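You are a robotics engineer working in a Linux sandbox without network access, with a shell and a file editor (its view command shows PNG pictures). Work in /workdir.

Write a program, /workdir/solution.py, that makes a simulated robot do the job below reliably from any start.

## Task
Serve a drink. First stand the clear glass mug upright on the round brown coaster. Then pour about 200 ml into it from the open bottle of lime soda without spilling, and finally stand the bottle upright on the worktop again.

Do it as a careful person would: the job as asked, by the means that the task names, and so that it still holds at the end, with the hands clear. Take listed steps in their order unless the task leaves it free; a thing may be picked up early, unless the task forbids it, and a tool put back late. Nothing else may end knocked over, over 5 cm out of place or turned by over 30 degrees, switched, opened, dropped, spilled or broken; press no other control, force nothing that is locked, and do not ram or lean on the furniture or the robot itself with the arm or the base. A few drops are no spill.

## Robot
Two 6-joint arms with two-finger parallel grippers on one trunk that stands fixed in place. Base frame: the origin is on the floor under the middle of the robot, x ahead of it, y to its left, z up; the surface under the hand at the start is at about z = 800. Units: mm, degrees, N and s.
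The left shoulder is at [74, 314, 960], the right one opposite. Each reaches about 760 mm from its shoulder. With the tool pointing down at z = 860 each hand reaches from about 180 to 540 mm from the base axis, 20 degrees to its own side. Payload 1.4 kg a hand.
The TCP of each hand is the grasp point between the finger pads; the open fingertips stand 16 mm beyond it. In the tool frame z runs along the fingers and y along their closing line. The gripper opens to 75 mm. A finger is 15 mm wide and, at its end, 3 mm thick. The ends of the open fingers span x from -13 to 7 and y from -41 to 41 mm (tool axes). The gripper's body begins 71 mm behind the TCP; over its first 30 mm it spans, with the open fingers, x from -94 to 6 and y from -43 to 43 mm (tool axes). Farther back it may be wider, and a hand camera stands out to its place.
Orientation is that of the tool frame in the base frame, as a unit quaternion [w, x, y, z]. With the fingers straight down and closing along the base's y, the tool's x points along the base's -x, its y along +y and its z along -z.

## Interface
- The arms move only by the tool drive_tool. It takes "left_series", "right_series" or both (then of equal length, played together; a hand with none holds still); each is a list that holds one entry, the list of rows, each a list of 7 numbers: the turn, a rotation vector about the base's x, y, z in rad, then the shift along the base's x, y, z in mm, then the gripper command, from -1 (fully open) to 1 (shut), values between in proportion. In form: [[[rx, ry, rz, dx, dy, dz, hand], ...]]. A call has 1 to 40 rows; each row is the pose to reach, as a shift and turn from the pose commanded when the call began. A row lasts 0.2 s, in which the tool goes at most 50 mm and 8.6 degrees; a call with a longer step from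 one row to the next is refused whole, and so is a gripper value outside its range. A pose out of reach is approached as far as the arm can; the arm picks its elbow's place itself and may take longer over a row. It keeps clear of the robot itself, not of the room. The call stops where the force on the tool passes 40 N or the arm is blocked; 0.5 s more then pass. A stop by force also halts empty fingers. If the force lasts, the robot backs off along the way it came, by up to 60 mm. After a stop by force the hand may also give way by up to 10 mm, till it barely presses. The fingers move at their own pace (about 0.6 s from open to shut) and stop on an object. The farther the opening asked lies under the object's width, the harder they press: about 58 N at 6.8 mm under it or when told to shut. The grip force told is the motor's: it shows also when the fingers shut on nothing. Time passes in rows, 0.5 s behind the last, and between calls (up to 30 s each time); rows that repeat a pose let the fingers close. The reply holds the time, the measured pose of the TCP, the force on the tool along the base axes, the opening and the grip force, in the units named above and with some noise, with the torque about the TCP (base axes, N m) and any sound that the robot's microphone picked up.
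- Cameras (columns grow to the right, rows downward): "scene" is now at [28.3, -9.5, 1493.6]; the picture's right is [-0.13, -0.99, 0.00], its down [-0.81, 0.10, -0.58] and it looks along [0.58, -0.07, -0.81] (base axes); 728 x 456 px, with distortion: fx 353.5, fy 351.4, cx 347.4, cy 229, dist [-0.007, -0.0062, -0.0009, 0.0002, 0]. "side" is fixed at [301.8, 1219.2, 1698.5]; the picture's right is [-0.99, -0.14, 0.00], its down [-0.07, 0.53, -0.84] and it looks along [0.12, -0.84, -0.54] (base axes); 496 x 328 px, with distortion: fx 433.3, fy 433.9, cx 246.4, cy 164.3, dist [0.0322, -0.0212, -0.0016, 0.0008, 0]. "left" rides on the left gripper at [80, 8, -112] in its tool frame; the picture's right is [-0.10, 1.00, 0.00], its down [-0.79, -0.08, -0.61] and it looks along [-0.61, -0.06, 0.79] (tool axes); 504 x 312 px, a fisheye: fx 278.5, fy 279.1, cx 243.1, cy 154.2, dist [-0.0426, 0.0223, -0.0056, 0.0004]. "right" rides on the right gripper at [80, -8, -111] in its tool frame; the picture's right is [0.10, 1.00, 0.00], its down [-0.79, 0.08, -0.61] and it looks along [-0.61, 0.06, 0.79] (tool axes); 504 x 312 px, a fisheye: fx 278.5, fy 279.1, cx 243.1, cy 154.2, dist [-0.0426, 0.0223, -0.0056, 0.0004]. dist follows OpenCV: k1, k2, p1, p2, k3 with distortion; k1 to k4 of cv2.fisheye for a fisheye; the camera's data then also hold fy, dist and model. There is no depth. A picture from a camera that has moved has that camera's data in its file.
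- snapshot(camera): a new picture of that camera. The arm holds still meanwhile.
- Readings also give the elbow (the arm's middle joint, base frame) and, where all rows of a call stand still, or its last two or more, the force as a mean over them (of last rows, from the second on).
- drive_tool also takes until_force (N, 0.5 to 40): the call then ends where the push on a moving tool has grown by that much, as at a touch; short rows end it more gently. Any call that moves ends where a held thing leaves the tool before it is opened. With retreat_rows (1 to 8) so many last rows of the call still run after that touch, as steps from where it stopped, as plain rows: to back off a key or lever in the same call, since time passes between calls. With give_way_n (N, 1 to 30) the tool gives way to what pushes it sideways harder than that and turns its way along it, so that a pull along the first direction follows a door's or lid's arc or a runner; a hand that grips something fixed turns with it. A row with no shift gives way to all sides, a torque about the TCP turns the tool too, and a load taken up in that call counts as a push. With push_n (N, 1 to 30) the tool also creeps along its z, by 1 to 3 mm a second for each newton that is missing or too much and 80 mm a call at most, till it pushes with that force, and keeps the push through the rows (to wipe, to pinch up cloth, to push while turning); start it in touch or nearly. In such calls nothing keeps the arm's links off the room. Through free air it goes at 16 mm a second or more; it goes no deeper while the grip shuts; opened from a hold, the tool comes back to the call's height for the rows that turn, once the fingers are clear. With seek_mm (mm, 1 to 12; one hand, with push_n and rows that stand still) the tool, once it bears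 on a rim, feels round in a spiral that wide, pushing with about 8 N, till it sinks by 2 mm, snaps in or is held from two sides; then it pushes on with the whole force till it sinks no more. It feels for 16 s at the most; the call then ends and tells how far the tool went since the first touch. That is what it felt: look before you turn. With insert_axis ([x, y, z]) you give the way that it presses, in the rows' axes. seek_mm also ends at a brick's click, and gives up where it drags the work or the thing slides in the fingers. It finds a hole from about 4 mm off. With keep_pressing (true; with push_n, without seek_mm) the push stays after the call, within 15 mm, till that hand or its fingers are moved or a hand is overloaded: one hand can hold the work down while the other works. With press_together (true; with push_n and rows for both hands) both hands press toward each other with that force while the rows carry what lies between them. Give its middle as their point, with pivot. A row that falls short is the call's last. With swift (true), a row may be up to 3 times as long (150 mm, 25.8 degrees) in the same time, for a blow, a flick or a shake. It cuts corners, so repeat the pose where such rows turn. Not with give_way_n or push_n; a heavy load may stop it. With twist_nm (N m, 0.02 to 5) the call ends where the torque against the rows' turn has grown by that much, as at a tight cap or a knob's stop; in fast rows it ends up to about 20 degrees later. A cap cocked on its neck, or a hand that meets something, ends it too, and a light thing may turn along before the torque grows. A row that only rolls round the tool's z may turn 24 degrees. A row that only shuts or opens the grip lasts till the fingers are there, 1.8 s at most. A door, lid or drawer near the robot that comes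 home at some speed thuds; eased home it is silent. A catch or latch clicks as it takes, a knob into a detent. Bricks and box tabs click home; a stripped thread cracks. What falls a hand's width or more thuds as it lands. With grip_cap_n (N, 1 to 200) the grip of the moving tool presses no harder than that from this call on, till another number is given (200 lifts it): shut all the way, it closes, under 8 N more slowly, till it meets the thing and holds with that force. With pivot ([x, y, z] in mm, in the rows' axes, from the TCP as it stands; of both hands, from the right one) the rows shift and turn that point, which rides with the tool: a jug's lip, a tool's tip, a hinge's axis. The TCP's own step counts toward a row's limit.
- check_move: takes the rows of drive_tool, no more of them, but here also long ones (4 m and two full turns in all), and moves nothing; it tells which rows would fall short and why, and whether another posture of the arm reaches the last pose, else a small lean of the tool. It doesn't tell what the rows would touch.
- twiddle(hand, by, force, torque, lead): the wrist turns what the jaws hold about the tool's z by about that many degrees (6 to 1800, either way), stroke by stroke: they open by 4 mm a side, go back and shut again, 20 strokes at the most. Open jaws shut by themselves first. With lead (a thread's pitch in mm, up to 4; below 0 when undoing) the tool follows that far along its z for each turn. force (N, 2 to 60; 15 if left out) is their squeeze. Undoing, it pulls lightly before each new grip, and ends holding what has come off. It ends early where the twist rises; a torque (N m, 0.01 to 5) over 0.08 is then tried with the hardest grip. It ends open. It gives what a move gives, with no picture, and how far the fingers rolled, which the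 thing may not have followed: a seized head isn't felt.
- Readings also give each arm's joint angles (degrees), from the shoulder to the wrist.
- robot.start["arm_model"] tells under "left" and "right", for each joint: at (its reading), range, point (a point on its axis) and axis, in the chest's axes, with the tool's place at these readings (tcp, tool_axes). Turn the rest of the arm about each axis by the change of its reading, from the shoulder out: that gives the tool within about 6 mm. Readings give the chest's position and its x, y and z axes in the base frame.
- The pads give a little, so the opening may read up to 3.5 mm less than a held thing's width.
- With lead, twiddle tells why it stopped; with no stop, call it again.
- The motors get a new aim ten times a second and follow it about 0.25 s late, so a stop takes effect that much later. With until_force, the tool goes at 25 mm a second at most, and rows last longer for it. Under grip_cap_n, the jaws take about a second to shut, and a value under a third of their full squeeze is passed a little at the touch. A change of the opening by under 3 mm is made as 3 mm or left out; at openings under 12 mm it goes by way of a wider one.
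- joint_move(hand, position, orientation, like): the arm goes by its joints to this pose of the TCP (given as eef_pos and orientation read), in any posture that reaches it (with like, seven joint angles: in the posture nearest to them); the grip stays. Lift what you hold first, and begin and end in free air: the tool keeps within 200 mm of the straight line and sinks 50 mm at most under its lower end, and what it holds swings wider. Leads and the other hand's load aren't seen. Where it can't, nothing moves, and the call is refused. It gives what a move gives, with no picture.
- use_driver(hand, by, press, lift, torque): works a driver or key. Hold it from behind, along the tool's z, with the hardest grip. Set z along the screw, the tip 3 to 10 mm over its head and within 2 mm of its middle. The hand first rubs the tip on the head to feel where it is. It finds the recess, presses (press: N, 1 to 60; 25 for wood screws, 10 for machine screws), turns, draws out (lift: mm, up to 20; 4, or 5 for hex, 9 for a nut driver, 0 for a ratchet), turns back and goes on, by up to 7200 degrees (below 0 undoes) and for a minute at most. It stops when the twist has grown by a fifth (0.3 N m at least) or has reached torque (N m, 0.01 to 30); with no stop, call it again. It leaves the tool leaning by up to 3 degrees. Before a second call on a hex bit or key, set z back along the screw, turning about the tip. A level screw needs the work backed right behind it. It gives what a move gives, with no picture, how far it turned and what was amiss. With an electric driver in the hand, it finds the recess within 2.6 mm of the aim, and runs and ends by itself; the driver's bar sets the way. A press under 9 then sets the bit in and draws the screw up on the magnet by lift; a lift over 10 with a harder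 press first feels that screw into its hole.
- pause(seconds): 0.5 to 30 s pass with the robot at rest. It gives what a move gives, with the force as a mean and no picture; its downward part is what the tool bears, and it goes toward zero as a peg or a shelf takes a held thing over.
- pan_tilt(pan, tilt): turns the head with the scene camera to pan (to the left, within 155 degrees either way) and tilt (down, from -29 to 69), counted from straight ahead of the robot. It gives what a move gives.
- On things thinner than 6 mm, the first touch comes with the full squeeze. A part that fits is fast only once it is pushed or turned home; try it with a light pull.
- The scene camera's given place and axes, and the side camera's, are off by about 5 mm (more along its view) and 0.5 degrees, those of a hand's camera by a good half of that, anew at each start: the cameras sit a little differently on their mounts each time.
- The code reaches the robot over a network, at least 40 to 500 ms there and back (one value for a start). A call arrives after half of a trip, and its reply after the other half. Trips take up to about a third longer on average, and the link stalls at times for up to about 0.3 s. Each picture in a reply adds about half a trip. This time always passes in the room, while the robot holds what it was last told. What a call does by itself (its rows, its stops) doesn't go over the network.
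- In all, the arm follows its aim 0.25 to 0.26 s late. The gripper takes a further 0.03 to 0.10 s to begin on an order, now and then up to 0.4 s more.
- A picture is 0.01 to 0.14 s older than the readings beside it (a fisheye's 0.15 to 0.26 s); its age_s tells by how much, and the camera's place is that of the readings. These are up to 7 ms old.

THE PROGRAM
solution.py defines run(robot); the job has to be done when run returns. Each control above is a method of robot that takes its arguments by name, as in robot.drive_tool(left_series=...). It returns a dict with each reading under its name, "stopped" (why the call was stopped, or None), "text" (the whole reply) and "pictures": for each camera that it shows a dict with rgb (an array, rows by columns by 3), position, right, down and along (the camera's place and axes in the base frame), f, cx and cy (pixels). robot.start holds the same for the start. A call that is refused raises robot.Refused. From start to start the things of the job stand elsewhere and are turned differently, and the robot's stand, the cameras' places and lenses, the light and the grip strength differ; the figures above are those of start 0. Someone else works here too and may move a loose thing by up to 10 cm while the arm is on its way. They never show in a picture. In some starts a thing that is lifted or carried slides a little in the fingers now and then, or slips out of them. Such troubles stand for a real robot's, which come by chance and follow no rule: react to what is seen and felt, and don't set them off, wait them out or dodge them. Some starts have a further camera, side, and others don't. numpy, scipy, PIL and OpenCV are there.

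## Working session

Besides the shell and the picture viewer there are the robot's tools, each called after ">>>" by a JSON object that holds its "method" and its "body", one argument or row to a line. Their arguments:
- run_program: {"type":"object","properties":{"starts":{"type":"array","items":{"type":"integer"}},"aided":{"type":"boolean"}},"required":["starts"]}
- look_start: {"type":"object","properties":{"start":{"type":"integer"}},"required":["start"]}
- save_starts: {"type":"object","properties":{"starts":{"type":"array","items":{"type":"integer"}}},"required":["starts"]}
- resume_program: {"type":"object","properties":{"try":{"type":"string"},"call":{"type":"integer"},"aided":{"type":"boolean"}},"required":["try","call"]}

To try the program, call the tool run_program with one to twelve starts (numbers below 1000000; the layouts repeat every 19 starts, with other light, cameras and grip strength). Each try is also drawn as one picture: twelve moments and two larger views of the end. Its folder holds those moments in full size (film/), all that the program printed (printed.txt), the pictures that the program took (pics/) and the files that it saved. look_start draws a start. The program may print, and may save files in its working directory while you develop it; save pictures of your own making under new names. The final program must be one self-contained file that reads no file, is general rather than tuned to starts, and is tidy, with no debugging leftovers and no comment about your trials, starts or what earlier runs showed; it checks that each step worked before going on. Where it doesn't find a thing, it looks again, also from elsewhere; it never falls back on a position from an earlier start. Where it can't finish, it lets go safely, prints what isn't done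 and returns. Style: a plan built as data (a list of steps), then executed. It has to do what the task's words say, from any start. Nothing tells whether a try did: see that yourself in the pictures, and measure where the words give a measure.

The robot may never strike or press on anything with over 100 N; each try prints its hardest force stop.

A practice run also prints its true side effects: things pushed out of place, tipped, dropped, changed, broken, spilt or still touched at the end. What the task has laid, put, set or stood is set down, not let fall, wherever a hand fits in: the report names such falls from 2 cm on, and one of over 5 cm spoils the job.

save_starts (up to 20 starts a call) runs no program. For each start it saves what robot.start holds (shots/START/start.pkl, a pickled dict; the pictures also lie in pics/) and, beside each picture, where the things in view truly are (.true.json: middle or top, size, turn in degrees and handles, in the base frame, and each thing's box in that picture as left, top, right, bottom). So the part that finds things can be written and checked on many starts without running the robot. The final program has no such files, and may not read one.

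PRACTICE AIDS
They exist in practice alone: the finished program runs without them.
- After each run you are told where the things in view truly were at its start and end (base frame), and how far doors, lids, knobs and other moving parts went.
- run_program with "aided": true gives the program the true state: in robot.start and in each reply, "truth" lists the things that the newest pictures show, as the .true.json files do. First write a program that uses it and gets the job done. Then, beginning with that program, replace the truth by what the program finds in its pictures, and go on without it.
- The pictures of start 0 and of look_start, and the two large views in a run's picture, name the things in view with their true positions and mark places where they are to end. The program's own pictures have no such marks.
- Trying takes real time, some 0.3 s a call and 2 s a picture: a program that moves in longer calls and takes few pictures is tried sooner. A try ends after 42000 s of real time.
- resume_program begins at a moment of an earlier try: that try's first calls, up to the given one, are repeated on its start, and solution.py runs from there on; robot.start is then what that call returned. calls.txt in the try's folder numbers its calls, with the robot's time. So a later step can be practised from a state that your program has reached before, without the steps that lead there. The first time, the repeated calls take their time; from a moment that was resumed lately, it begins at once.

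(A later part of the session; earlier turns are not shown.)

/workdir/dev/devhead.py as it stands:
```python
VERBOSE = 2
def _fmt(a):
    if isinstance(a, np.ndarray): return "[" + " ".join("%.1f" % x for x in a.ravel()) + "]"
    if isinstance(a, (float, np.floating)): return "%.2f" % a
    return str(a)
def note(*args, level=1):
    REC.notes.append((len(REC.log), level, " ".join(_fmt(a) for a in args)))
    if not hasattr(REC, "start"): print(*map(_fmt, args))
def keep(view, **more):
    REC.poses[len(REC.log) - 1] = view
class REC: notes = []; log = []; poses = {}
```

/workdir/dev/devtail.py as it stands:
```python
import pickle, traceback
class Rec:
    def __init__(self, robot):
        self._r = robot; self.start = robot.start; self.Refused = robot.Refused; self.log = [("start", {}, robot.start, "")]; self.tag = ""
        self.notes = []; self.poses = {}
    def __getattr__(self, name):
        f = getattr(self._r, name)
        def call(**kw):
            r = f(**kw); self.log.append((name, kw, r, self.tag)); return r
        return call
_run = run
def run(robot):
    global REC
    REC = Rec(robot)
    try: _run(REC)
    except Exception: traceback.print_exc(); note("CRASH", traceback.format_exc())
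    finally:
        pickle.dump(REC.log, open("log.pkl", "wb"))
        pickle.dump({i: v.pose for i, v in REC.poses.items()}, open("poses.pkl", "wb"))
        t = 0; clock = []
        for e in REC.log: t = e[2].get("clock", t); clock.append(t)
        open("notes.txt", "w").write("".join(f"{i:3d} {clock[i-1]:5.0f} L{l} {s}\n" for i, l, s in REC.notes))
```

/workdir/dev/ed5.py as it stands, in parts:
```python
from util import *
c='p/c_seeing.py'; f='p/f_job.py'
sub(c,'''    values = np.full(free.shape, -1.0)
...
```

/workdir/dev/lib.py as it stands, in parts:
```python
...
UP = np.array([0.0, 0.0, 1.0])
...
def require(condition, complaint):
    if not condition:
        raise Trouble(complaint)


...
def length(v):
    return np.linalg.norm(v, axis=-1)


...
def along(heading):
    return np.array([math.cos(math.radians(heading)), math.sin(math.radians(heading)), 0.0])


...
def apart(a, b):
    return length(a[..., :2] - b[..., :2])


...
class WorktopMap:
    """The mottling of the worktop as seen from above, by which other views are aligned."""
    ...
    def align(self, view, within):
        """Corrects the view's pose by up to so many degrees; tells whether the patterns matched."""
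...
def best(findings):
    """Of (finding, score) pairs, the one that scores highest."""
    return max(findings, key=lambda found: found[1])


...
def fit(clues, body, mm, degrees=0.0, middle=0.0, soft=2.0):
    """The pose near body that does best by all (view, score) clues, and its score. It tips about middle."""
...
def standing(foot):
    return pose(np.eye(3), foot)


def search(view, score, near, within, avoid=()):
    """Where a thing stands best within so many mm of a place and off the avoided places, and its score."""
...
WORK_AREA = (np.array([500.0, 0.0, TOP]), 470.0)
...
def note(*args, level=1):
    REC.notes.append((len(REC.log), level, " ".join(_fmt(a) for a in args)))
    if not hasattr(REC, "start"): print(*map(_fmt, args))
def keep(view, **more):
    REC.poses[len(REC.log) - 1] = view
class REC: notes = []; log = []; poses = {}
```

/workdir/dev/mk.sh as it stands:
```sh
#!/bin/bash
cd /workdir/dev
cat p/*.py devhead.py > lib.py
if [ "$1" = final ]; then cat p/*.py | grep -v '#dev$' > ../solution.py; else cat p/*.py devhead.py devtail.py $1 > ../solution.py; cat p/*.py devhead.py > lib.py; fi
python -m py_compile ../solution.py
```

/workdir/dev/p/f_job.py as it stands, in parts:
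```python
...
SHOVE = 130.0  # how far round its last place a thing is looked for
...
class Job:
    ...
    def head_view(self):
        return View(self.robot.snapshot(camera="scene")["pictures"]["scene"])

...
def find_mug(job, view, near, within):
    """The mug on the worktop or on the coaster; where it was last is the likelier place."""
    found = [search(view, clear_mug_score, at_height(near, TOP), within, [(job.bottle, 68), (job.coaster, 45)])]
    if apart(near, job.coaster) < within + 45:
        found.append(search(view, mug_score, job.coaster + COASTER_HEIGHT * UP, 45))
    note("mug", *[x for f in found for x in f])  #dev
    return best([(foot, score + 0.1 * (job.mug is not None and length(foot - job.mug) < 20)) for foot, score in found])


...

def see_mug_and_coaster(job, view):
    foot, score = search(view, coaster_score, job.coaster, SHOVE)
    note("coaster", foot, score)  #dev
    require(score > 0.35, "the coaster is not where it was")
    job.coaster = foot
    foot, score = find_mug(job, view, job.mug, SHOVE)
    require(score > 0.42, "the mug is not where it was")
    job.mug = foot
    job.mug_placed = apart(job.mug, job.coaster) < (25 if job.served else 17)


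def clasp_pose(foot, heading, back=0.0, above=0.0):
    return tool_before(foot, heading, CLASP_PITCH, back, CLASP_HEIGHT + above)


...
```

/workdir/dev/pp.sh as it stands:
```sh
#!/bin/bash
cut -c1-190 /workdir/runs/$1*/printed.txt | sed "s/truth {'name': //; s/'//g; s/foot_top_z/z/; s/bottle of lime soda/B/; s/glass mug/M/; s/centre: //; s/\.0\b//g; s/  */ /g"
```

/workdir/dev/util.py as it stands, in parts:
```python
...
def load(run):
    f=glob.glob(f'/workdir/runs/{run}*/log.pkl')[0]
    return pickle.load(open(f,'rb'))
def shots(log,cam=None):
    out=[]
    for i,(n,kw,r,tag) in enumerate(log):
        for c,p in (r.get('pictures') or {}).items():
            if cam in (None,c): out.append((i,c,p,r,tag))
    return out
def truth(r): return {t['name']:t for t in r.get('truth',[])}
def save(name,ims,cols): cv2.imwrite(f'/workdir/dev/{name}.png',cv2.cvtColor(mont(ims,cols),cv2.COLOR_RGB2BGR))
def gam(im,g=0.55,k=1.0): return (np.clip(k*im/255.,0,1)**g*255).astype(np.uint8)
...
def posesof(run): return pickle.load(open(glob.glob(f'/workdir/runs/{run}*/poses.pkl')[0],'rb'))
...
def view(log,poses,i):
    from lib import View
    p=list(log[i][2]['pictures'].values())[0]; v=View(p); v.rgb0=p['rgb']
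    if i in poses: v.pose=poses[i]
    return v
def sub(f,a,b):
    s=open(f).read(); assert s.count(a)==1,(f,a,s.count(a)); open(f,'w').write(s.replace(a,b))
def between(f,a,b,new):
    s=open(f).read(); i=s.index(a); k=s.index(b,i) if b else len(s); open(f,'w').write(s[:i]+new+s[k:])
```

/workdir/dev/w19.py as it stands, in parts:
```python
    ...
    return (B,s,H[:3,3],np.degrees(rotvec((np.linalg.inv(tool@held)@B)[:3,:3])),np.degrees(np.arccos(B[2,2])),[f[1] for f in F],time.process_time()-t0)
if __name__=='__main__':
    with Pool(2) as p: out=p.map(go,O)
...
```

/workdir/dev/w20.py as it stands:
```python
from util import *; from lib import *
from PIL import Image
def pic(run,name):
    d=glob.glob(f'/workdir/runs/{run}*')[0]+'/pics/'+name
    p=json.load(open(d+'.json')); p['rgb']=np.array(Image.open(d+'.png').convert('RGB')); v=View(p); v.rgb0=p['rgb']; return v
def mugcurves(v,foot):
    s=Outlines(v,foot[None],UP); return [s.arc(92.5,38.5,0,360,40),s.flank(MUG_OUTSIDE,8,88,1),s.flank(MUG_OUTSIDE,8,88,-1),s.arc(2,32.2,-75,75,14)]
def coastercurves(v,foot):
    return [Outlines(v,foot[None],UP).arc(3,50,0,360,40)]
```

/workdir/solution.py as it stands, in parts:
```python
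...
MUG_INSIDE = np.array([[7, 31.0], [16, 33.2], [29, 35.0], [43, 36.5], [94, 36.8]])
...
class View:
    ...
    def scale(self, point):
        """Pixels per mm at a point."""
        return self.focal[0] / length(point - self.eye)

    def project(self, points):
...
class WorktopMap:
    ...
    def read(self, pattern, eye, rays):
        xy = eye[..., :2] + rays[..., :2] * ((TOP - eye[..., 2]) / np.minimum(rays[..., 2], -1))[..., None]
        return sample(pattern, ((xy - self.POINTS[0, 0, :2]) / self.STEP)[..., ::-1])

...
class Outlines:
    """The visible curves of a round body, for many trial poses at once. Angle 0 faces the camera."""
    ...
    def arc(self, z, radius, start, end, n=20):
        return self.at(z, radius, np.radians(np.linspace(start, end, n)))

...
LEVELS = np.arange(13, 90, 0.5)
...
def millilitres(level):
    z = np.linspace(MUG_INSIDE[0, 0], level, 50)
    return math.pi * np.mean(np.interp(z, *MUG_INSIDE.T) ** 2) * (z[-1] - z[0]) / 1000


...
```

View /workdir/dev/m1.png

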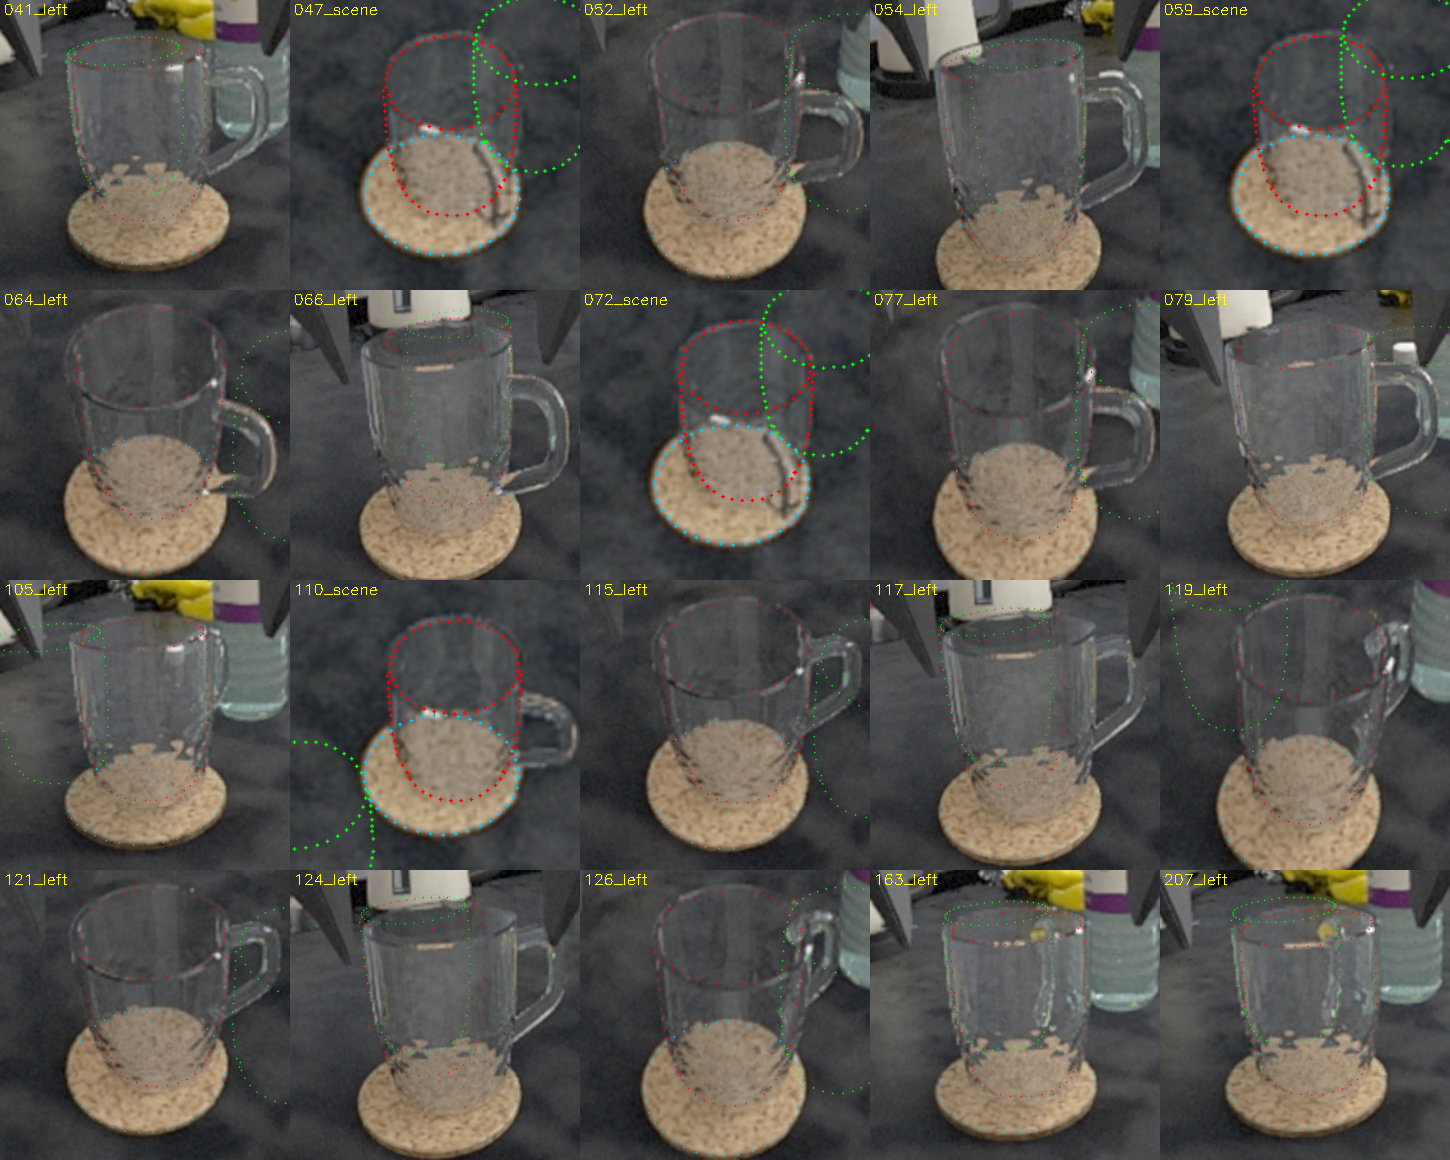

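```bash
cd /workdir/dev; cat > w22.py <<'E'
from w20 import *
run='015_start34'; s=pic(run,'007_scene'); W=WorktopMap(s)
co,_=search(s,coaster_score,*WORK_AREA); bo,_=search(s,label_score,*WORK_AREA)
for a,b in (('041_left','047_scene'),('054_left','047_scene'),('066_left','059_scene'),('105_left','110_scene'),('117_left','110_scene'),('124_left','110_scene'),('207_left','204_scene')):
    v,h=pic(run,a),pic(run,b); W.align(v,9)
    c,_=search(v,coaster_score,co,130); ch,_=search(h,coaster_score,co,130)
    G=[search(x,mug_score,co+6*UP,45)[0] for x in (v,h)]
    F=[fit([(v,mug_score),(h,mug_score)],standing(g),(4,4,0)) for g in G]
    L,ls=fit([(v,mug_score)],standing(G[1]),(3,3,0),soft=0.6)
    print(a,'alone',[(g-c)[:2].round(1).tolist() for g in G],'fused',[((T[:3,3]-c)[:2].round(1).tolist(),round(sc,2)) for T,sc in F],'local',(L[:3,3]-c)[:2],round(ls,2))
E
python w22.py | grep -v '^align.*True'; grep -h "mug off" ../runs/01[123]*/notes.txt | awk '{printf "%s %s %s | ", $6,$7,$9}'
```

```text
041_left alone [[9.4, -14.7], [6.8, -3.4]] fused [([5.5, -5.6], 0.6), ([5.5, -5.6], 0.59)] local [  9.42 -14.71] 0.62
054_left alone [[11.7, -14.1], [9.5, -7.6]] fused [([9.8, -11.8], 0.55), ([8.6, -10.3], 0.56)] local [ 11.65 -14.19] 0.45
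066_left alone [[27.1, -27.7], [8.9, -5.5]] fused [([32.7, -31.5], 0.27), ([8.2, -8.7], 0.5)] local [ 6.39 -9.23] 0.38
105_left alone [[6.3, -17.0], [2.6, -8.2]] fused [([2.8, -8.6], 0.58), ([3.5, -9.5], 0.58)] local [  6.24 -16.99] 0.57
117_left alone [[39.5, -15.7], [3.1, -7.7]] fused [([50.9, -22.0], 0.37), ([2.3, -8.6], 0.47)] local [  5.85 -12.81] 0.4
124_left alone [[40.2, -15.9], [2.6, -7.4]] fused [([51.1, -22.7], 0.37), ([2.1, -9.9], 0.47)] local [  7.63 -12.49] 0.4
207_left alone [[-1.4, -9.7], [-2.5, 0.7]] fused [([-3.9, -0.2], 0.58), ([-3.9, -0.1], 0.58)] local [-1.31 -9.76] 0.59
[-2.4 5.8 0.52 | [-2.6 1.5 0.47 | [-0.4 2.0 0.78 | [-1.4 1.6 0.75 | [1.3 -1.4 0.74 | [0.1 5.9 0.52 | [-1.8 2.8 0.52 | [0.1 -0.2 0.51 | [-0.2 3.4 0.59 | [-0.6 0.1 0.59 | [0.1 -0.1 0.59 | [-0.7 3.6 0.64 | [-0.0 0.3 0.65 | [0.6 -1.8 0.65 | [-3.8 3.5 0.63 | [0.8 -1.1 0.62 | [0.8 0.1 0.61 | [1.0 0.6 0.64 | [-0.7 -0.5 0.66 | [0.6 -0.7 0.64 | [0.1 -0.0 0.60 | [-0.2 0.0 0.66 | [2.2 -3.5 0.75 | [1.9 -3.2 0.61 | [0.8 -1.6 0.59 | [-0.2 0.9 0.62 | [-2.9 1.8 0.70 | [0.0 -0.0 0.70 | [0.3 0.0 0.60 | [0.3 -0.7 0.63 | [-3.2 2.5 0.66 | [0.2 -0.4 0.68 | [1.5 -1.3 0.69 | [-1.4 -0.2 0.70 | [-0.4 -0.0 0.61 | [0.4 0.6 0.58 | [-2.6 1.5 0.67 | [1.2 -0.2 0.67 | [-0.2 -0.5 0.65 | [0.4 -0.9 0.63 | 
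```

```bash
cd /workdir/dev; cat > ed6.py <<'E'
from util import *
f='p/f_job.py'
sub(f,'''    note("mug", *[x for f in found for x in f])  #dev
    return best([(foot, score + 0.1 * (job.mug is not None and length(foot - job.mug) < 20)) for foot, score in found])
''','''    if job.mug is not None:
        found.append(search(view, mug_score, job.mug, 14))
    note("mug", *[x for f in found for x in f])  #dev
    return best([(foot, score + 0.1 * (job.mug is not None and length(foot - job.mug) < 20)) for foot, score in found])
''')
between(f,'def see_mug_and_coaster(job, view):','def clasp_pose(','''def see_mug_and_coaster(job, near):
    """Finds the coaster from the left hand, and the mug from there and from the head together."""
    foot, score = search(near, coaster_score, job.coaster, SHOVE)
    note("coaster", foot, score)  #dev
    require(score > 0.35, "the coaster is not where it was")
    job.coaster = foot
    clues = [(view, mug_score) for view in (near, job.head_view())]
    keep(clues[1][0])  #dev
    guesses = [find_mug(job, view, job.mug, SHOVE)[0] for view, _ in clues]
    seen, score = best([fit(clues, standing(guess), (4, 4, 0)) for guess in guesses])
    note("mug on coaster", seen[:3, 3] - job.coaster, score)  #dev
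    require(score > 0.35, "the mug is not where it was")
    job.mug = seen[:3, 3]
    job.mug_placed = apart(job.mug, job.coaster) < (25 if job.served else 18)


''')
E
python ed6.py; ./mk.sh x0.py; cat > w23.py <<'E'
from w20 import *
import types
# the last check of each logged run, with the head picture of the aim
for d in sorted(glob.glob('/workdir/runs/01[23]*')):
    run=d.split('/')[-1]; log=load(run); P=posesof(run)
    S=shots(log); L=[s for s in S if s[4]=='look at the mug on the coaster' and s[1]=='left']; H=[s for s in S if s[4]=='aim the bottle' and s[1]=='scene']
    i=L[0][0]; k=H[0][0]; T=truth(log[i][2]); t=T['glass mug']; true=np.array(t['centre'])-19.5*along(t['yaw'])-np.array(T['coaster']['centre'])
    s=[x for x in S if x[1]=='scene'][1]; v0=view(log,P,s[0]); co,_=search(v0,coaster_score,*WORK_AREA); bo,_=search(v0,label_score,*WORK_AREA)
    job=types.SimpleNamespace(coaster=co,bottle=bo,mug=co+6*UP,served=0,head_view=lambda:view(log,P,k))
    near=view(log,P,i); REC.start=1; REC.notes.clear()
    see_mug_and_coaster(job,near); alone=search(near,mug_score,job.coaster+6*UP,45)[0]
    print(run,'true',true[:2],'fused',(job.mug-job.coaster)[:2],'alone',(alone-job.coaster)[:2],REC.notes[-1][2][-4:])
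E
python w23.py
```

```text
012_start19 true [ 2.21 -9.79] fused [ 4.52 -8.97] alone [ 4.07 -8.84] 0.65
012_start21 true [ 5.55 -2.97] fused [ 4.36 -3.13] alone [ 3.9 -2.6] 0.66
012_start22 true [ 6.62 -7.35] fused [ 7.8  -4.75] alone [ 5.89 -0.98] 0.74
012_start23 true [ 5.3  -0.74] fused [2.92 3.88] alone [1.56 6.32] 0.57
012_start25 true [-3.39 -5.04] fused [-2.38 -3.28] alone [-4.1  -2.19] 0.59
012_start26 true [12.27 -5.85] fused [ 7.79 -2.8 ] alone [14.91 -8.31] 0.63
013_start10 true [ 0.95 -2.93] fused [ 0.72 -2.24] alone [ 0.5  -2.29] 0.63
013_start14 true [-1.05  2.74] fused [0.44 4.74] alone [1.86 3.14] 0.64
013_start19 true [-5.05 -2.49] fused [-3.17 -2.12] alone [-3.85 -0.91] 0.72
013_start25 true [-4.2  -4.39] fused [-5.78 -1.59] alone [-5.91  4.48] 0.53
013_start26 true [-2.68 -1.51] fused [-1.08 -2.69] alone [ 0.27 -4.34] 0.71
013_start8 true [1.37 0.74] fused [0.57 2.08] alone [0.31 3.7 ] 0.65
```

```bash
cd /workdir/dev; ./mk.sh final; awk 'length>120' ../solution.py; grep -nE "note\(|keep\(|REC|truth|pickle|#dev|\.tag" ../solution.py; md5sum ../solution.py; cp ../solution.py final_b.py; python -c "
print([(s,s%19) for s in [1003,1008,1009,1010,1011,1012,1013,1014,1015,1016,1017,1020]])"
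```

```text
7470aae25112887f162f950a9116f01d  ../solution.py
[(1003, 15), (1008, 1), (1009, 2), (1010, 3), (1011, 4), (1012, 5), (1013, 6), (1014, 7), (1015, 8), (1016, 9), (1017, 10), (1020, 13)]
```

>>> {"method": "run_program", "body": {
  "starts": [1003,1008,1009,1010,1011,1012,1013,1014,1015,1016,1017,1020]
}}

```text
start 1003: the program ran to its end; ended at 242 s after 152 calls; force stops 0; side effects: none; picture: runs/016_start1003/film.png
truly, at the start (base frame, mm): glass mug middle [623.0, 220.0, 847.0], turned -142.0 degrees; coaster middle [588.0, 53.0, 803.0], turned -31.0 degrees; bottle of lime soda middle [572.0, -101.0, 907.0], turned 105.0 degrees; main worktop top [725.0, -50.0, 800.0], turned 0.0 degrees; top drawer middle [545.0, -330.0, 636.0], slid to 0.0 (shut 0.0, open 360.0); bottle cap middle [700.0, -220.0, 808.0], turned 0.0 degrees; kitchen scale middle [780.0, 440.0, 809.0], turned -90.0 degrees; grey and yellow cloth middle [807.0, -467.0, 825.0], its own corners [[796.0, -516.0, 804.0], [922.0, -457.0, 805.0], [877.0, -579.0, 805.0], [644.0, -474.0, 806.0]], 34% lying open
truly, at the end (base frame, mm): glass mug middle [573.0, 41.0, 853.0], turned -167.0 degrees; coaster middle [588.0, 53.0, 803.0], turned -31.0 degrees; bottle of lime soda middle [587.0, -102.0, 907.0], turned 94.0 degrees; main worktop top [725.0, -50.0, 800.0], turned 0.0 degrees
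truly, parts that move: top drawer slides from 0 (shut) to 360 (open) mm: 0 at the start, 0 to 0 on the way, 0 at the end; kitchen scale tare button slides from 0 (shut) to 2 (open) mm: -0 at the start, -0 to -0 on the way, -0 at the end; kettle switch turns from 0 (shut) to 14 (open) degrees: 0 at the start, 0 to 0 on the way, 0 at the end; electric kettle lid turns from 0 (shut) to 82 (open) degrees: -0 at the start, -0 to -0 on the way, -0 at the end; dial turns from 0 (shut) to 355 (open) degrees: 0 at the start, 0 to 0 on the way, 0 at the end
Trouble in the step 'bring the bottle to the mug': stopped in row 5 (right hand): the held thing left the tool; the commanded pose is now the measured one
Done: the mug stands on the coaster with about 198 ml in it.

start 1008: the program ran to its end; ended at 397 s after 240 calls; force stops 0; side effects: none; picture: runs/016_start1008/film.png
truly, at the start (base frame, mm): glass mug middle [531.0, 318.0, 847.0], turned 59.0 degrees; coaster middle [550.0, 85.0, 803.0], turned 49.0 degrees; bottle of lime soda middle [435.0, -179.0, 907.0], turned -103.0 degrees; main worktop top [625.0, 0.0, 800.0], turned 0.0 degrees; bottle cap middle [600.0, -170.0, 808.0], turned 0.0 degrees; top drawer middle [445.0, -280.0, 636.0], slid to 0.0 (shut 0.0, open 360.0); grey and yellow cloth middle [707.0, -417.0, 825.0], its own corners [[696.0, -466.0, 804.0], [822.0, -407.0, 805.0], [777.0, -529.0, 805.0], [544.0, -424.0, 806.0]], 34% lying open; kitchen scale tare button middle [594.0, 435.0, 819.0], slid to -0.0 (shut 0.0, open 2.0); kitchen scale middle [680.0, 490.0, 809.0], turned -90.0 degrees; right burner cap middle [545.0, 905.0, 841.0], turned 0.0 degrees; right pan support middle [545.0, 905.0, 835.0], turned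 0.0 degrees; kettle switch middle [748.0, -64.0, 838.0], turned to 0.0 degrees (shut 0.0, open 14.0)
truly, at the end (base frame, mm): glass mug middle [564.0, 95.0, 853.0], turned 37.0 degrees; coaster middle [550.0, 85.0, 803.0], turned 49.0 degrees; bottle of lime soda middle [435.0, -185.0, 907.0], turned -92.0 degrees; main worktop top [625.0, 0.0, 800.0], turned 0.0 degrees; kitchen scale tare button middle [594.0, 435.0, 819.0], slid to -0.0 (shut 0.0, open 2.0); bottle cap middle [600.0, -170.0, 808.0], turned 0.0 degrees
truly, parts that move: top drawer slides from 0 (shut) to 360 (open) mm: 0 at the start, 0 to 0 on the way, 0 at the end; kitchen scale tare button slides from 0 (shut) to 2 (open) mm: -0 at the start, -0 to -0 on the way, -0 at the end; kettle switch turns from 0 (shut) to 14 (open) degrees: 0 at the start, 0 to 0 on the way, 0 at the end; electric kettle lid turns from 0 (shut) to 82 (open) degrees: -0 at the start, -0 to -0 on the way, -0 at the end; dial turns from 0 (shut) to 355 (open) degrees: 0 at the start, 0 to 0 on the way, 0 at the end
Trouble in the step 'pick up the bottle': the bottle slid down in the fingers
Trouble in the step 'pick up the bottle': the bottle slid down in the fingers
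Trouble in the step 'pick up the bottle': the bottle slid down in the fingers
Done: the mug stands on the coaster with about 196 ml in it.

start 1009: the program ran to its end; ended at 200 s after 110 calls; force stops 0; side effects: none; picture: runs/016_start1009/film.png
truly, at the start (base frame, mm): glass mug middle [542.0, 336.0, 847.0], turned -94.0 degrees; coaster middle [498.0, 78.0, 803.0], turned 142.0 degrees; bottle of lime soda middle [395.0, -120.0, 907.0], turned 39.0 degrees; main worktop top [675.0, 0.0, 800.0], turned 0.0 degrees; top drawer middle [495.0, -280.0, 636.0], slid to 0.0 (shut 0.0, open 360.0); bottle cap middle [650.0, -170.0, 808.0], turned 0.0 degrees; grey and yellow cloth middle [757.0, -417.0, 825.0], its own corners [[746.0, -466.0, 804.0], [872.0, -407.0, 805.0], [827.0, -529.0, 805.0], [594.0, -424.0, 806.0]], 34% lying open; kitchen scale tare button middle [644.0, 435.0, 819.0], slid to -0.0 (shut 0.0, open 2.0)
truly, at the end (base frame, mm): glass mug middle [487.0, 58.0, 853.0], turned -138.0 degrees; coaster middle [498.0, 78.0, 803.0], turned 142.0 degrees; bottle of lime soda middle [396.0, -118.0, 907.0], turned 37.0 degrees; main worktop top [675.0, 0.0, 800.0], turned 0.0 degrees; kitchen scale tare button middle [644.0, 435.0, 819.0], slid to -0.0 (shut 0.0, open 2.0); bottle cap middle [650.0, -170.0, 808.0], turned 0.0 degrees
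truly, parts that move: top drawer slides from 0 (shut) to 360 (open) mm: 0 at the start, 0 to 0 on the way, 0 at the end; kitchen scale tare button slides from 0 (shut) to 2 (open) mm: -0 at the start, -0 to -0 on the way, -0 at the end; kettle switch turns from 0 (shut) to 14 (open) degrees: 0 at the start, 0 to 0 on the way, 0 at the end; electric kettle lid turns from 0 (shut) to 82 (open) degrees: -0 at the start, -0 to -0 on the way, -0 at the end
Done: the mug stands on the coaster with about 196 ml in it.

start 1010: the program ran to its end; ended at 186 s after 120 calls; force stops 0; side effects: none; picture: runs/016_start1010/film.png
truly, at the start (base frame, mm): glass mug middle [572.0, 204.0, 847.0], turned 135.0 degrees; coaster middle [584.0, -29.0, 803.0], turned 159.0 degrees; bottle of lime soda middle [559.0, -317.0, 907.0], turned -25.0 degrees; main worktop top [675.0, -100.0, 800.0], turned 0.0 degrees; kitchen scale tare button middle [644.0, 335.0, 819.0], slid to -0.0 (shut 0.0, open 2.0); bottle cap middle [650.0, -270.0, 808.0], turned 0.0 degrees; top drawer middle [495.0, -380.0, 636.0], slid to 0.0 (shut 0.0, open 360.0); kitchen scale middle [730.0, 390.0, 809.0], turned -90.0 degrees; grey and yellow cloth middle [757.0, -517.0, 825.0], its own corners [[746.0, -566.0, 804.0], [872.0, -507.0, 805.0], [827.0, -629.0, 805.0], [594.0, -524.0, 806.0]], 34% lying open; kettle switch middle [798.0, -164.0, 838.0], turned to 0.0 degrees (shut 0.0, open 14.0)
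truly, at the end (base frame, mm): glass mug middle [576.0, -16.0, 853.0], turned 116.0 degrees; coaster middle [584.0, -29.0, 803.0], turned 159.0 degrees; bottle of lime soda middle [557.0, -318.0, 907.0], turned -24.0 degrees; main worktop top [675.0, -100.0, 800.0], turned 0.0 degrees; bottle cap middle [650.0, -270.0, 808.0], turned 0.0 degrees; kitchen scale tare button middle [644.0, 335.0, 819.0], slid to -0.0 (shut 0.0, open 2.0)
truly, parts that move: kitchen scale tare button slides from 0 (shut) to 2 (open) mm: -0 at the start, -0 to -0 on the way, -0 at the end; top drawer slides from 0 (shut) to 360 (open) mm: 0 at the start, 0 to 0 on the way, 0 at the end; kettle switch turns from 0 (shut) to 14 (open) degrees: 0 at the start, 0 to 0 on the way, 0 at the end; dial turns from 0 (shut) to 355 (open) degrees: 0 at the start, 0 to 0 on the way, 0 at the end; electric kettle lid turns from 0 (shut) to 82 (open) degrees: -0 at the start, -0 to -0 on the way, -0 at the end
Done: the mug stands on the coaster with about 189 ml in it.

start 1011: the program ran to its end; ended at 173 s after 119 calls; force stops 0; side effects: none; picture: runs/016_start1011/film.png
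truly, at the start (base frame, mm): glass mug middle [642.0, 134.0, 847.0], turned -91.0 degrees; coaster middle [428.0, -53.0, 803.0], turned -175.0 degrees; bottle of lime soda middle [512.0, -249.0, 907.0], turned -69.0 degrees; main worktop top [725.0, -100.0, 800.0], turned 0.0 degrees; kitchen scale tare button middle [694.0, 335.0, 819.0], slid to -0.0 (shut 0.0, open 2.0); top drawer middle [545.0, -380.0, 636.0], slid to 0.0 (shut 0.0, open 360.0); kitchen scale middle [780.0, 390.0, 809.0], turned -90.0 degrees; bottle cap middle [700.0, -270.0, 808.0], turned 0.0 degrees
truly, at the end (base frame, mm): glass mug middle [414.0, -60.0, 853.0], turned -135.0 degrees; coaster middle [428.0, -53.0, 803.0], turned -175.0 degrees; bottle of lime soda middle [513.0, -246.0, 907.0], turned -68.0 degrees; main worktop top [725.0, -100.0, 800.0], turned 0.0 degrees
truly, parts that move: kitchen scale tare button slides from 0 (shut) to 2 (open) mm: -0 at the start, -0 to -0 on the way, -0 at the end; top drawer slides from 0 (shut) to 360 (open) mm: 0 at the start, 0 to 0 on the way, 0 at the end; kettle switch turns from 0 (shut) to 14 (open) degrees: 0 at the start, 0 to 0 on the way, 0 at the end; dial turns from 0 (shut) to 355 (open) degrees: 0 at the start, 0 to 0 on the way, 0 at the end
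Done: the mug stands on the coaster with about 187 ml in it.

start 1012: the program ran to its end; ended at 167 s after 106 calls; force stops 0; side effects: none; picture: runs/016_start1012/film.png
truly, at the start (base frame, mm): glass mug middle [509.0, 224.0, 847.0], turned -156.0 degrees; coaster middle [561.0, 75.0, 803.0], turned 157.0 degrees; bottle of lime soda middle [541.0, -146.0, 907.0], turned 54.0 degrees; main worktop top [675.0, 0.0, 800.0], turned 0.0 degrees; top drawer middle [495.0, -280.0, 636.0], slid to 0.0 (shut 0.0, open 360.0); kitchen scale tare button middle [644.0, 435.0, 819.0], slid to -0.0 (shut 0.0, open 2.0); bottle cap middle [650.0, -170.0, 808.0], turned 0.0 degrees; grey and yellow cloth middle [757.0, -417.0, 825.0], its own corners [[746.0, -466.0, 804.0], [872.0, -407.0, 805.0], [827.0, -529.0, 805.0], [594.0, -424.0, 806.0]], 34% lying open; kitchen scale middle [730.0, 490.0, 809.0], turned -90.0 degrees
truly, at the end (base frame, mm): glass mug middle [539.0, 70.0, 853.0], turned -174.0 degrees; coaster middle [561.0, 75.0, 803.0], turned 157.0 degrees; bottle of lime soda middle [541.0, -144.0, 907.0], turned 55.0 degrees; main worktop top [675.0, 0.0, 800.0], turned 0.0 degrees; kitchen scale tare button middle [644.0, 435.0, 819.0], slid to -0.0 (shut 0.0, open 2.0); bottle cap middle [650.0, -170.0, 808.0], turned 0.0 degrees
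truly, parts that move: top drawer slides from 0 (shut) to 360 (open) mm: 0 at the start, 0 to 0 on the way, 0 at the end; kitchen scale tare button slides from 0 (shut) to 2 (open) mm: -0 at the start, -0 to -0 on the way, -0 at the end; kettle switch turns from 0 (shut) to 14 (open) degrees: 0 at the start, 0 to 0 on the way, 0 at the end; electric kettle lid turns from 0 (shut) to 82 (open) degrees: -0 at the start, -0 to -0 on the way, -0 at the end; dial turns from 0 (shut) to 355 (open) degrees: 0 at the start, 0 to 0 on the way, 0 at the end
Done: the mug stands on the coaster with about 204 ml in it.

start 1013: the program ran to its end; ended at 162 s after 107 calls; force stops 0; side effects: none; picture: runs/016_start1013/film.png
truly, at the start (base frame, mm): glass mug middle [597.0, 143.0, 847.0], turned 39.0 degrees; coaster middle [450.0, -45.0, 803.0], turned -114.0 degrees; bottle of lime soda middle [501.0, -229.0, 907.0], turned 94.0 degrees; main worktop top [725.0, -50.0, 800.0], turned 0.0 degrees; kitchen scale tare button middle [694.0, 385.0, 819.0], slid to -0.0 (shut 0.0, open 2.0); top drawer middle [545.0, -330.0, 636.0], slid to 0.0 (shut 0.0, open 360.0); bottle cap middle [700.0, -220.0, 808.0], turned 0.0 degrees; kitchen scale middle [780.0, 440.0, 809.0], turned -90.0 degrees
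truly, at the end (base frame, mm): glass mug middle [467.0, -46.0, 853.0], turned 1.0 degrees; coaster middle [450.0, -45.0, 803.0], turned -115.0 degrees; bottle of lime soda middle [501.0, -233.0, 907.0], turned 95.0 degrees; main worktop top [725.0, -50.0, 800.0], turned 0.0 degrees
truly, parts that move: kitchen scale tare button slides from 0 (shut) to 2 (open) mm: -0 at the start, -0 to -0 on the way, -0 at the end; top drawer slides from 0 (shut) to 360 (open) mm: 0 at the start, 0 to 0 on the way, 0 at the end; kettle switch turns from 0 (shut) to 14 (open) degrees: 0 at the start, 0 to 0 on the way, 0 at the end; electric kettle lid turns from 0 (shut) to 82 (open) degrees: -0 at the start, -0 to -0 on the way, -0 at the end
Done: the mug stands on the coaster with about 191 ml in it.

start 1014: the program ran to its end; ended at 169 s after 102 calls; force stops 0; side effects: none; picture: runs/016_start1014/film.png
truly, at the start (base frame, mm): glass mug middle [506.0, 344.0, 847.0], turned -48.0 degrees; coaster middle [468.0, 77.0, 803.0], turned 5.0 degrees; bottle of lime soda middle [535.0, -137.0, 907.0], turned -30.0 degrees; main worktop top [675.0, 0.0, 800.0], turned 0.0 degrees; top drawer middle [495.0, -280.0, 636.0], slid to 0.0 (shut 0.0, open 360.0); bottle cap middle [650.0, -170.0, 808.0], turned 0.0 degrees; grey and yellow cloth middle [757.0, -417.0, 825.0], its own corners [[746.0, -466.0, 804.0], [872.0, -407.0, 805.0], [827.0, -529.0, 805.0], [594.0, -424.0, 806.0]], 34% lying open; kitchen scale tare button middle [644.0, 435.0, 819.0], slid to -0.0 (shut 0.0, open 2.0)
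truly, at the end (base frame, mm): glass mug middle [464.0, 58.0, 853.0], turned -80.0 degrees; coaster middle [468.0, 77.0, 803.0], turned 5.0 degrees; bottle of lime soda middle [534.0, -134.0, 907.0], turned -26.0 degrees; main worktop top [675.0, 0.0, 800.0], turned 0.0 degrees; kitchen scale tare button middle [644.0, 435.0, 819.0], slid to -0.0 (shut 0.0, open 2.0)
truly, parts that move: top drawer slides from 0 (shut) to 360 (open) mm: 0 at the start, 0 to 0 on the way, 0 at the end; kitchen scale tare button slides from 0 (shut) to 2 (open) mm: -0 at the start, -0 to -0 on the way, -0 at the end; kettle switch turns from 0 (shut) to 14 (open) degrees: 0 at the start, 0 to 0 on the way, 0 at the end; electric kettle lid turns from 0 (shut) to 82 (open) degrees: -0 at the start, -0 to -0 on the way, -0 at the end
Done: the mug stands on the coaster with about 200 ml in it.

start 1015: the program ran to its end; ended at 198 s after 127 calls; force stops 0; side effects: none; picture: runs/016_start1015/film.png
truly, at the start (base frame, mm): glass mug middle [587.0, 206.0, 847.0], turned -75.0 degrees; coaster middle [468.0, -35.0, 803.0], turned -106.0 degrees; bottle of lime soda middle [492.0, -282.0, 907.0], turned 47.0 degrees; main worktop top [725.0, -50.0, 800.0], turned 0.0 degrees; kitchen scale tare button middle [694.0, 385.0, 819.0], slid to -0.0 (shut 0.0, open 2.0); top drawer middle [545.0, -330.0, 636.0], slid to 0.0 (shut 0.0, open 360.0); bottle cap middle [700.0, -220.0, 808.0], turned 0.0 degrees; kitchen scale middle [780.0, 440.0, 809.0], turned -90.0 degrees
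truly, at the end (base frame, mm): glass mug middle [471.0, -54.0, 853.0], turned -107.0 degrees; coaster middle [468.0, -35.0, 803.0], turned -106.0 degrees; bottle of lime soda middle [495.0, -288.0, 907.0], turned 46.0 degrees; main worktop top [725.0, -50.0, 800.0], turned 0.0 degrees
truly, parts that move: kitchen scale tare button slides from 0 (shut) to 2 (open) mm: -0 at the start, -0 to -0 on the way, -0 at the end; top drawer slides from 0 (shut) to 360 (open) mm: 0 at the start, 0 to 0 on the way, 0 at the end; kettle switch turns from 0 (shut) to 14 (open) degrees: 0 at the start, 0 to 0 on the way, 0 at the end; electric kettle lid turns from 0 (shut) to 82 (open) degrees: -0 at the start, -0 to -0 on the way, -0 at the end
Done: the mug stands on the coaster with about 183 ml in it.

start 1016: the program ran to its end; ended at 240 s after 142 calls; force stops 0; side effects: none; picture: runs/016_start1016/film.png
truly, at the start (base frame, mm): glass mug middle [513.0, 64.0, 847.0], turned 12.0 degrees; coaster middle [584.0, -102.0, 803.0], turned 36.0 degrees; bottle of lime soda middle [462.0, -286.0, 907.0], turned -138.0 degrees; main worktop top [675.0, -100.0, 800.0], turned 0.0 degrees; kitchen scale tare button middle [644.0, 335.0, 819.0], slid to -0.0 (shut 0.0, open 2.0); top drawer middle [495.0, -380.0, 636.0], slid to 0.0 (shut 0.0, open 360.0); kitchen scale middle [730.0, 390.0, 809.0], turned -90.0 degrees; bottle cap middle [650.0, -270.0, 808.0], turned 0.0 degrees
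truly, at the end (base frame, mm): glass mug middle [602.0, -97.0, 853.0], turned 16.0 degrees; coaster middle [584.0, -102.0, 803.0], turned 36.0 degrees; bottle of lime soda middle [461.0, -283.0, 907.0], turned -135.0 degrees; main worktop top [675.0, -100.0, 800.0], turned 0.0 degrees; bottle cap middle [650.0, -270.0, 808.0], turned 0.0 degrees; kitchen scale tare button middle [644.0, 335.0, 819.0], slid to -0.0 (shut 0.0, open 2.0)
truly, parts that move: kitchen scale tare button slides from 0 (shut) to 2 (open) mm: -0 at the start, -0 to -0 on the way, -0 at the end; top drawer slides from 0 (shut) to 360 (open) mm: 0 at the start, 0 to 0 on the way, 0 at the end; kettle switch turns from 0 (shut) to 14 (open) degrees: 0 at the start, 0 to 0 on the way, 0 at the end; electric kettle lid turns from 0 (shut) to 82 (open) degrees: -0 at the start, -0 to -0 on the way, -0 at the end; dial turns from 0 (shut) to 355 (open) degrees: 0 at the start, 0 to 0 on the way, 0 at the end
Trouble in the step 'pick up the mug': stopped in row 8 (left hand): the held thing left the tool; the commanded pose is now the measured one
Done: the mug stands on the coaster with about 196 ml in it.

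start 1017: the program ran to its end; ended at 178 s after 117 calls; force stops 0; side effects: none; picture: runs/016_start1017/film.png
truly, at the start (base frame, mm): glass mug middle [388.0, 230.0, 847.0], turned -71.0 degrees; coaster middle [453.0, 79.0, 803.0], turned -12.0 degrees; bottle of lime soda middle [458.0, -245.0, 907.0], turned -1.0 degrees; main worktop top [675.0, -50.0, 800.0], turned 0.0 degrees; top drawer middle [495.0, -330.0, 636.0], slid to 0.0 (shut 0.0, open 360.0); kitchen scale tare button middle [644.0, 385.0, 819.0], slid to -0.0 (shut 0.0, open 2.0); bottle cap middle [650.0, -220.0, 808.0], turned 0.0 degrees
truly, at the end (base frame, mm): glass mug middle [445.0, 57.0, 853.0], turned -95.0 degrees; coaster middle [453.0, 79.0, 803.0], turned -12.0 degrees; bottle of lime soda middle [458.0, -246.0, 907.0], turned -2.0 degrees; main worktop top [675.0, -50.0, 800.0], turned 0.0 degrees; bottle cap middle [650.0, -220.0, 808.0], turned 0.0 degrees; kitchen scale tare button middle [644.0, 385.0, 819.0], slid to -0.0 (shut 0.0, open 2.0)
truly, parts that move: top drawer slides from 0 (shut) to 360 (open) mm: 0 at the start, 0 to 0 on the way, 0 at the end; kitchen scale tare button slides from 0 (shut) to 2 (open) mm: -0 at the start, -0 to -0 on the way, -0 at the end; kettle switch turns from 0 (shut) to 14 (open) degrees: 0 at the start, 0 to 0 on the way, 0 at the end; electric kettle lid turns from 0 (shut) to 82 (open) degrees: -0 at the start, -0 to -0 on the way, -0 at the end; dial turns from 0 (shut) to 355 (open) degrees: 0 at the start, 0 to 0 on the way, 0 at the end
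Done: the mug stands on the coaster with about 193 ml in it.

start 1020: the program ran to its end; ended at 156 s after 108 calls; force stops 0; side effects: none; picture: runs/016_start1020/film.png
truly, at the start (base frame, mm): glass mug middle [418.0, 145.0, 847.0], turned -41.0 degrees; coaster middle [438.0, -111.0, 803.0], turned -180.0 degrees; bottle of lime soda middle [399.0, -274.0, 907.0], turned 91.0 degrees; main worktop top [625.0, -100.0, 800.0], turned 0.0 degrees; bottle cap middle [600.0, -270.0, 808.0], turned 0.0 degrees; kitchen scale tare button middle [594.0, 335.0, 819.0], slid to -0.0 (shut 0.0, open 2.0); top drawer middle [445.0, -380.0, 636.0], slid to 0.0 (shut 0.0, open 360.0); kettle switch middle [748.0, -164.0, 838.0], turned to 0.0 degrees (shut 0.0, open 14.0); kitchen scale middle [680.0, 390.0, 809.0], turned -90.0 degrees; grey and yellow cloth middle [707.0, -517.0, 825.0], its own corners [[696.0, -566.0, 804.0], [822.0, -507.0, 805.0], [777.0, -629.0, 805.0], [544.0, -524.0, 806.0]], 34% lying open; kettle middle [843.0, -192.0, 914.0], turned -120.0 degrees; kettle base middle [859.0, -164.0, 811.0], turned -120.0 degrees; electric kettle lid middle [858.0, -168.0, 1015.0], turned to -0.0 degrees (shut 0.0, open 82.0); teaspoon middle [800.0, 180.0, 807.0], turned 84.0 degrees
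truly, at the end (base frame, mm): glass mug middle [449.0, -133.0, 853.0], turned -60.0 degrees; coaster middle [438.0, -111.0, 803.0], turned -180.0 degrees; bottle of lime soda middle [402.0, -276.0, 907.0], turned 92.0 degrees; main worktop top [625.0, -100.0, 800.0], turned 0.0 degrees; bottle cap middle [600.0, -270.0, 808.0], turned 0.0 degrees; kitchen scale tare button middle [594.0, 335.0, 819.0], slid to -0.0 (shut 0.0, open 2.0); top drawer middle [445.0, -380.0, 636.0], slid to 0.0 (shut 0.0, open 360.0)
truly, parts that move: kitchen scale tare button slides from 0 (shut) to 2 (open) mm: -0 at the start, -0 to -0 on the way, -0 at the end; top drawer slides from 0 (shut) to 360 (open) mm: 0 at the start, 0 to 0 on the way, 0 at the end; kettle switch turns from 0 (shut) to 14 (open) degrees: 0 at the start, 0 to 0 on the way, 0 at the end; electric kettle lid turns from 0 (shut) to 82 (open) degrees: -0 at the start, -0 to -0 on the way, -0 at the end
Done: the mug stands on the coaster with about 198 ml in it.
```

```bash
cd /workdir/dev; md5sum ../solution.py final_b.py; cat > w24.py <<'E'
from w20 import *
import os,re
from multiprocessing import Pool
REC.start=1
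def go(d):
    run=os.path.basename(d); N=sorted(f[:-4] for f in os.listdir(d+'/pics') if f.endswith('.png'))
    S=[n for n in N if 'scene' in n]; L=[n for n in N if 'left' in n]
    s=pic(run+'/../'+run,S[1]) if False else pic(run,S[1]); W=WorktopMap(s); co,_=search(s,coaster_score,*WORK_AREA)
    v,h=pic(run,L[-1]),pic(run,S[-1]); W.align(v,9)
    foot=search(h,mug_score,co+6*UP,45)[0]; foot=fit([(v,mug_score),(h,mug_score)],standing(foot),(4,4,0))[0][:3,3]
    u=v.project(foot+47*UP); r=int(62*v.scale(foot)); H,Wd=v.grey.shape
    x0,y0=max(0,int(u[0])-r),max(0,int(u[1])-r); k=360/(2*r)
    im=cv2.resize(gam(v.rgb0[y0:y0+2*r,x0:x0+2*r],0.7),None,fx=k,fy=k,interpolation=cv2.INTER_CUBIC).copy()
    o=Outlines(v,foot[None],UP)
    for ml,col in ((170,(255,60,60)),(200,(0,255,0)),(230,(60,160,255))):
        z=np.interp(ml,[millilitres(l) for l in LEVELS],LEVELS); R=np.interp(z,*MUG_INSIDE.T)
        for a,b in ((78,108),(252,282),(174,186),(-6,6)):
            P=(v.project(o.arc(z,R,a,b,6)[0])-[x0,y0]+.5)*k
            cv2.polylines(im,[np.rint(P).astype(np.int32)],False,col,1)
    im=im[::-1,::-1].copy(); im=cv2.copyMakeBorder(im,0,max(0,360-im.shape[0]),0,max(0,360-im.shape[1]),0)[:360,:360].copy()
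    cv2.putText(im,run[9:]+' '+re.findall(r'\d+ ml',open(d+'/printed.txt').read())[-1],(3,14),0,0.5,(255,255,0)); return im
if __name__=='__main__':
    with Pool(2) as p: ims=p.map(go,sorted(glob.glob(f'/workdir/runs/{sys.argv[1]}_*')))
    save('m2',ims,4)
E
python w24.py 016 && echo ok
```

```text
7470aae25112887f162f950a9116f01d  ../solution.py
7470aae25112887f162f950a9116f01d  final_b.py
ok
```

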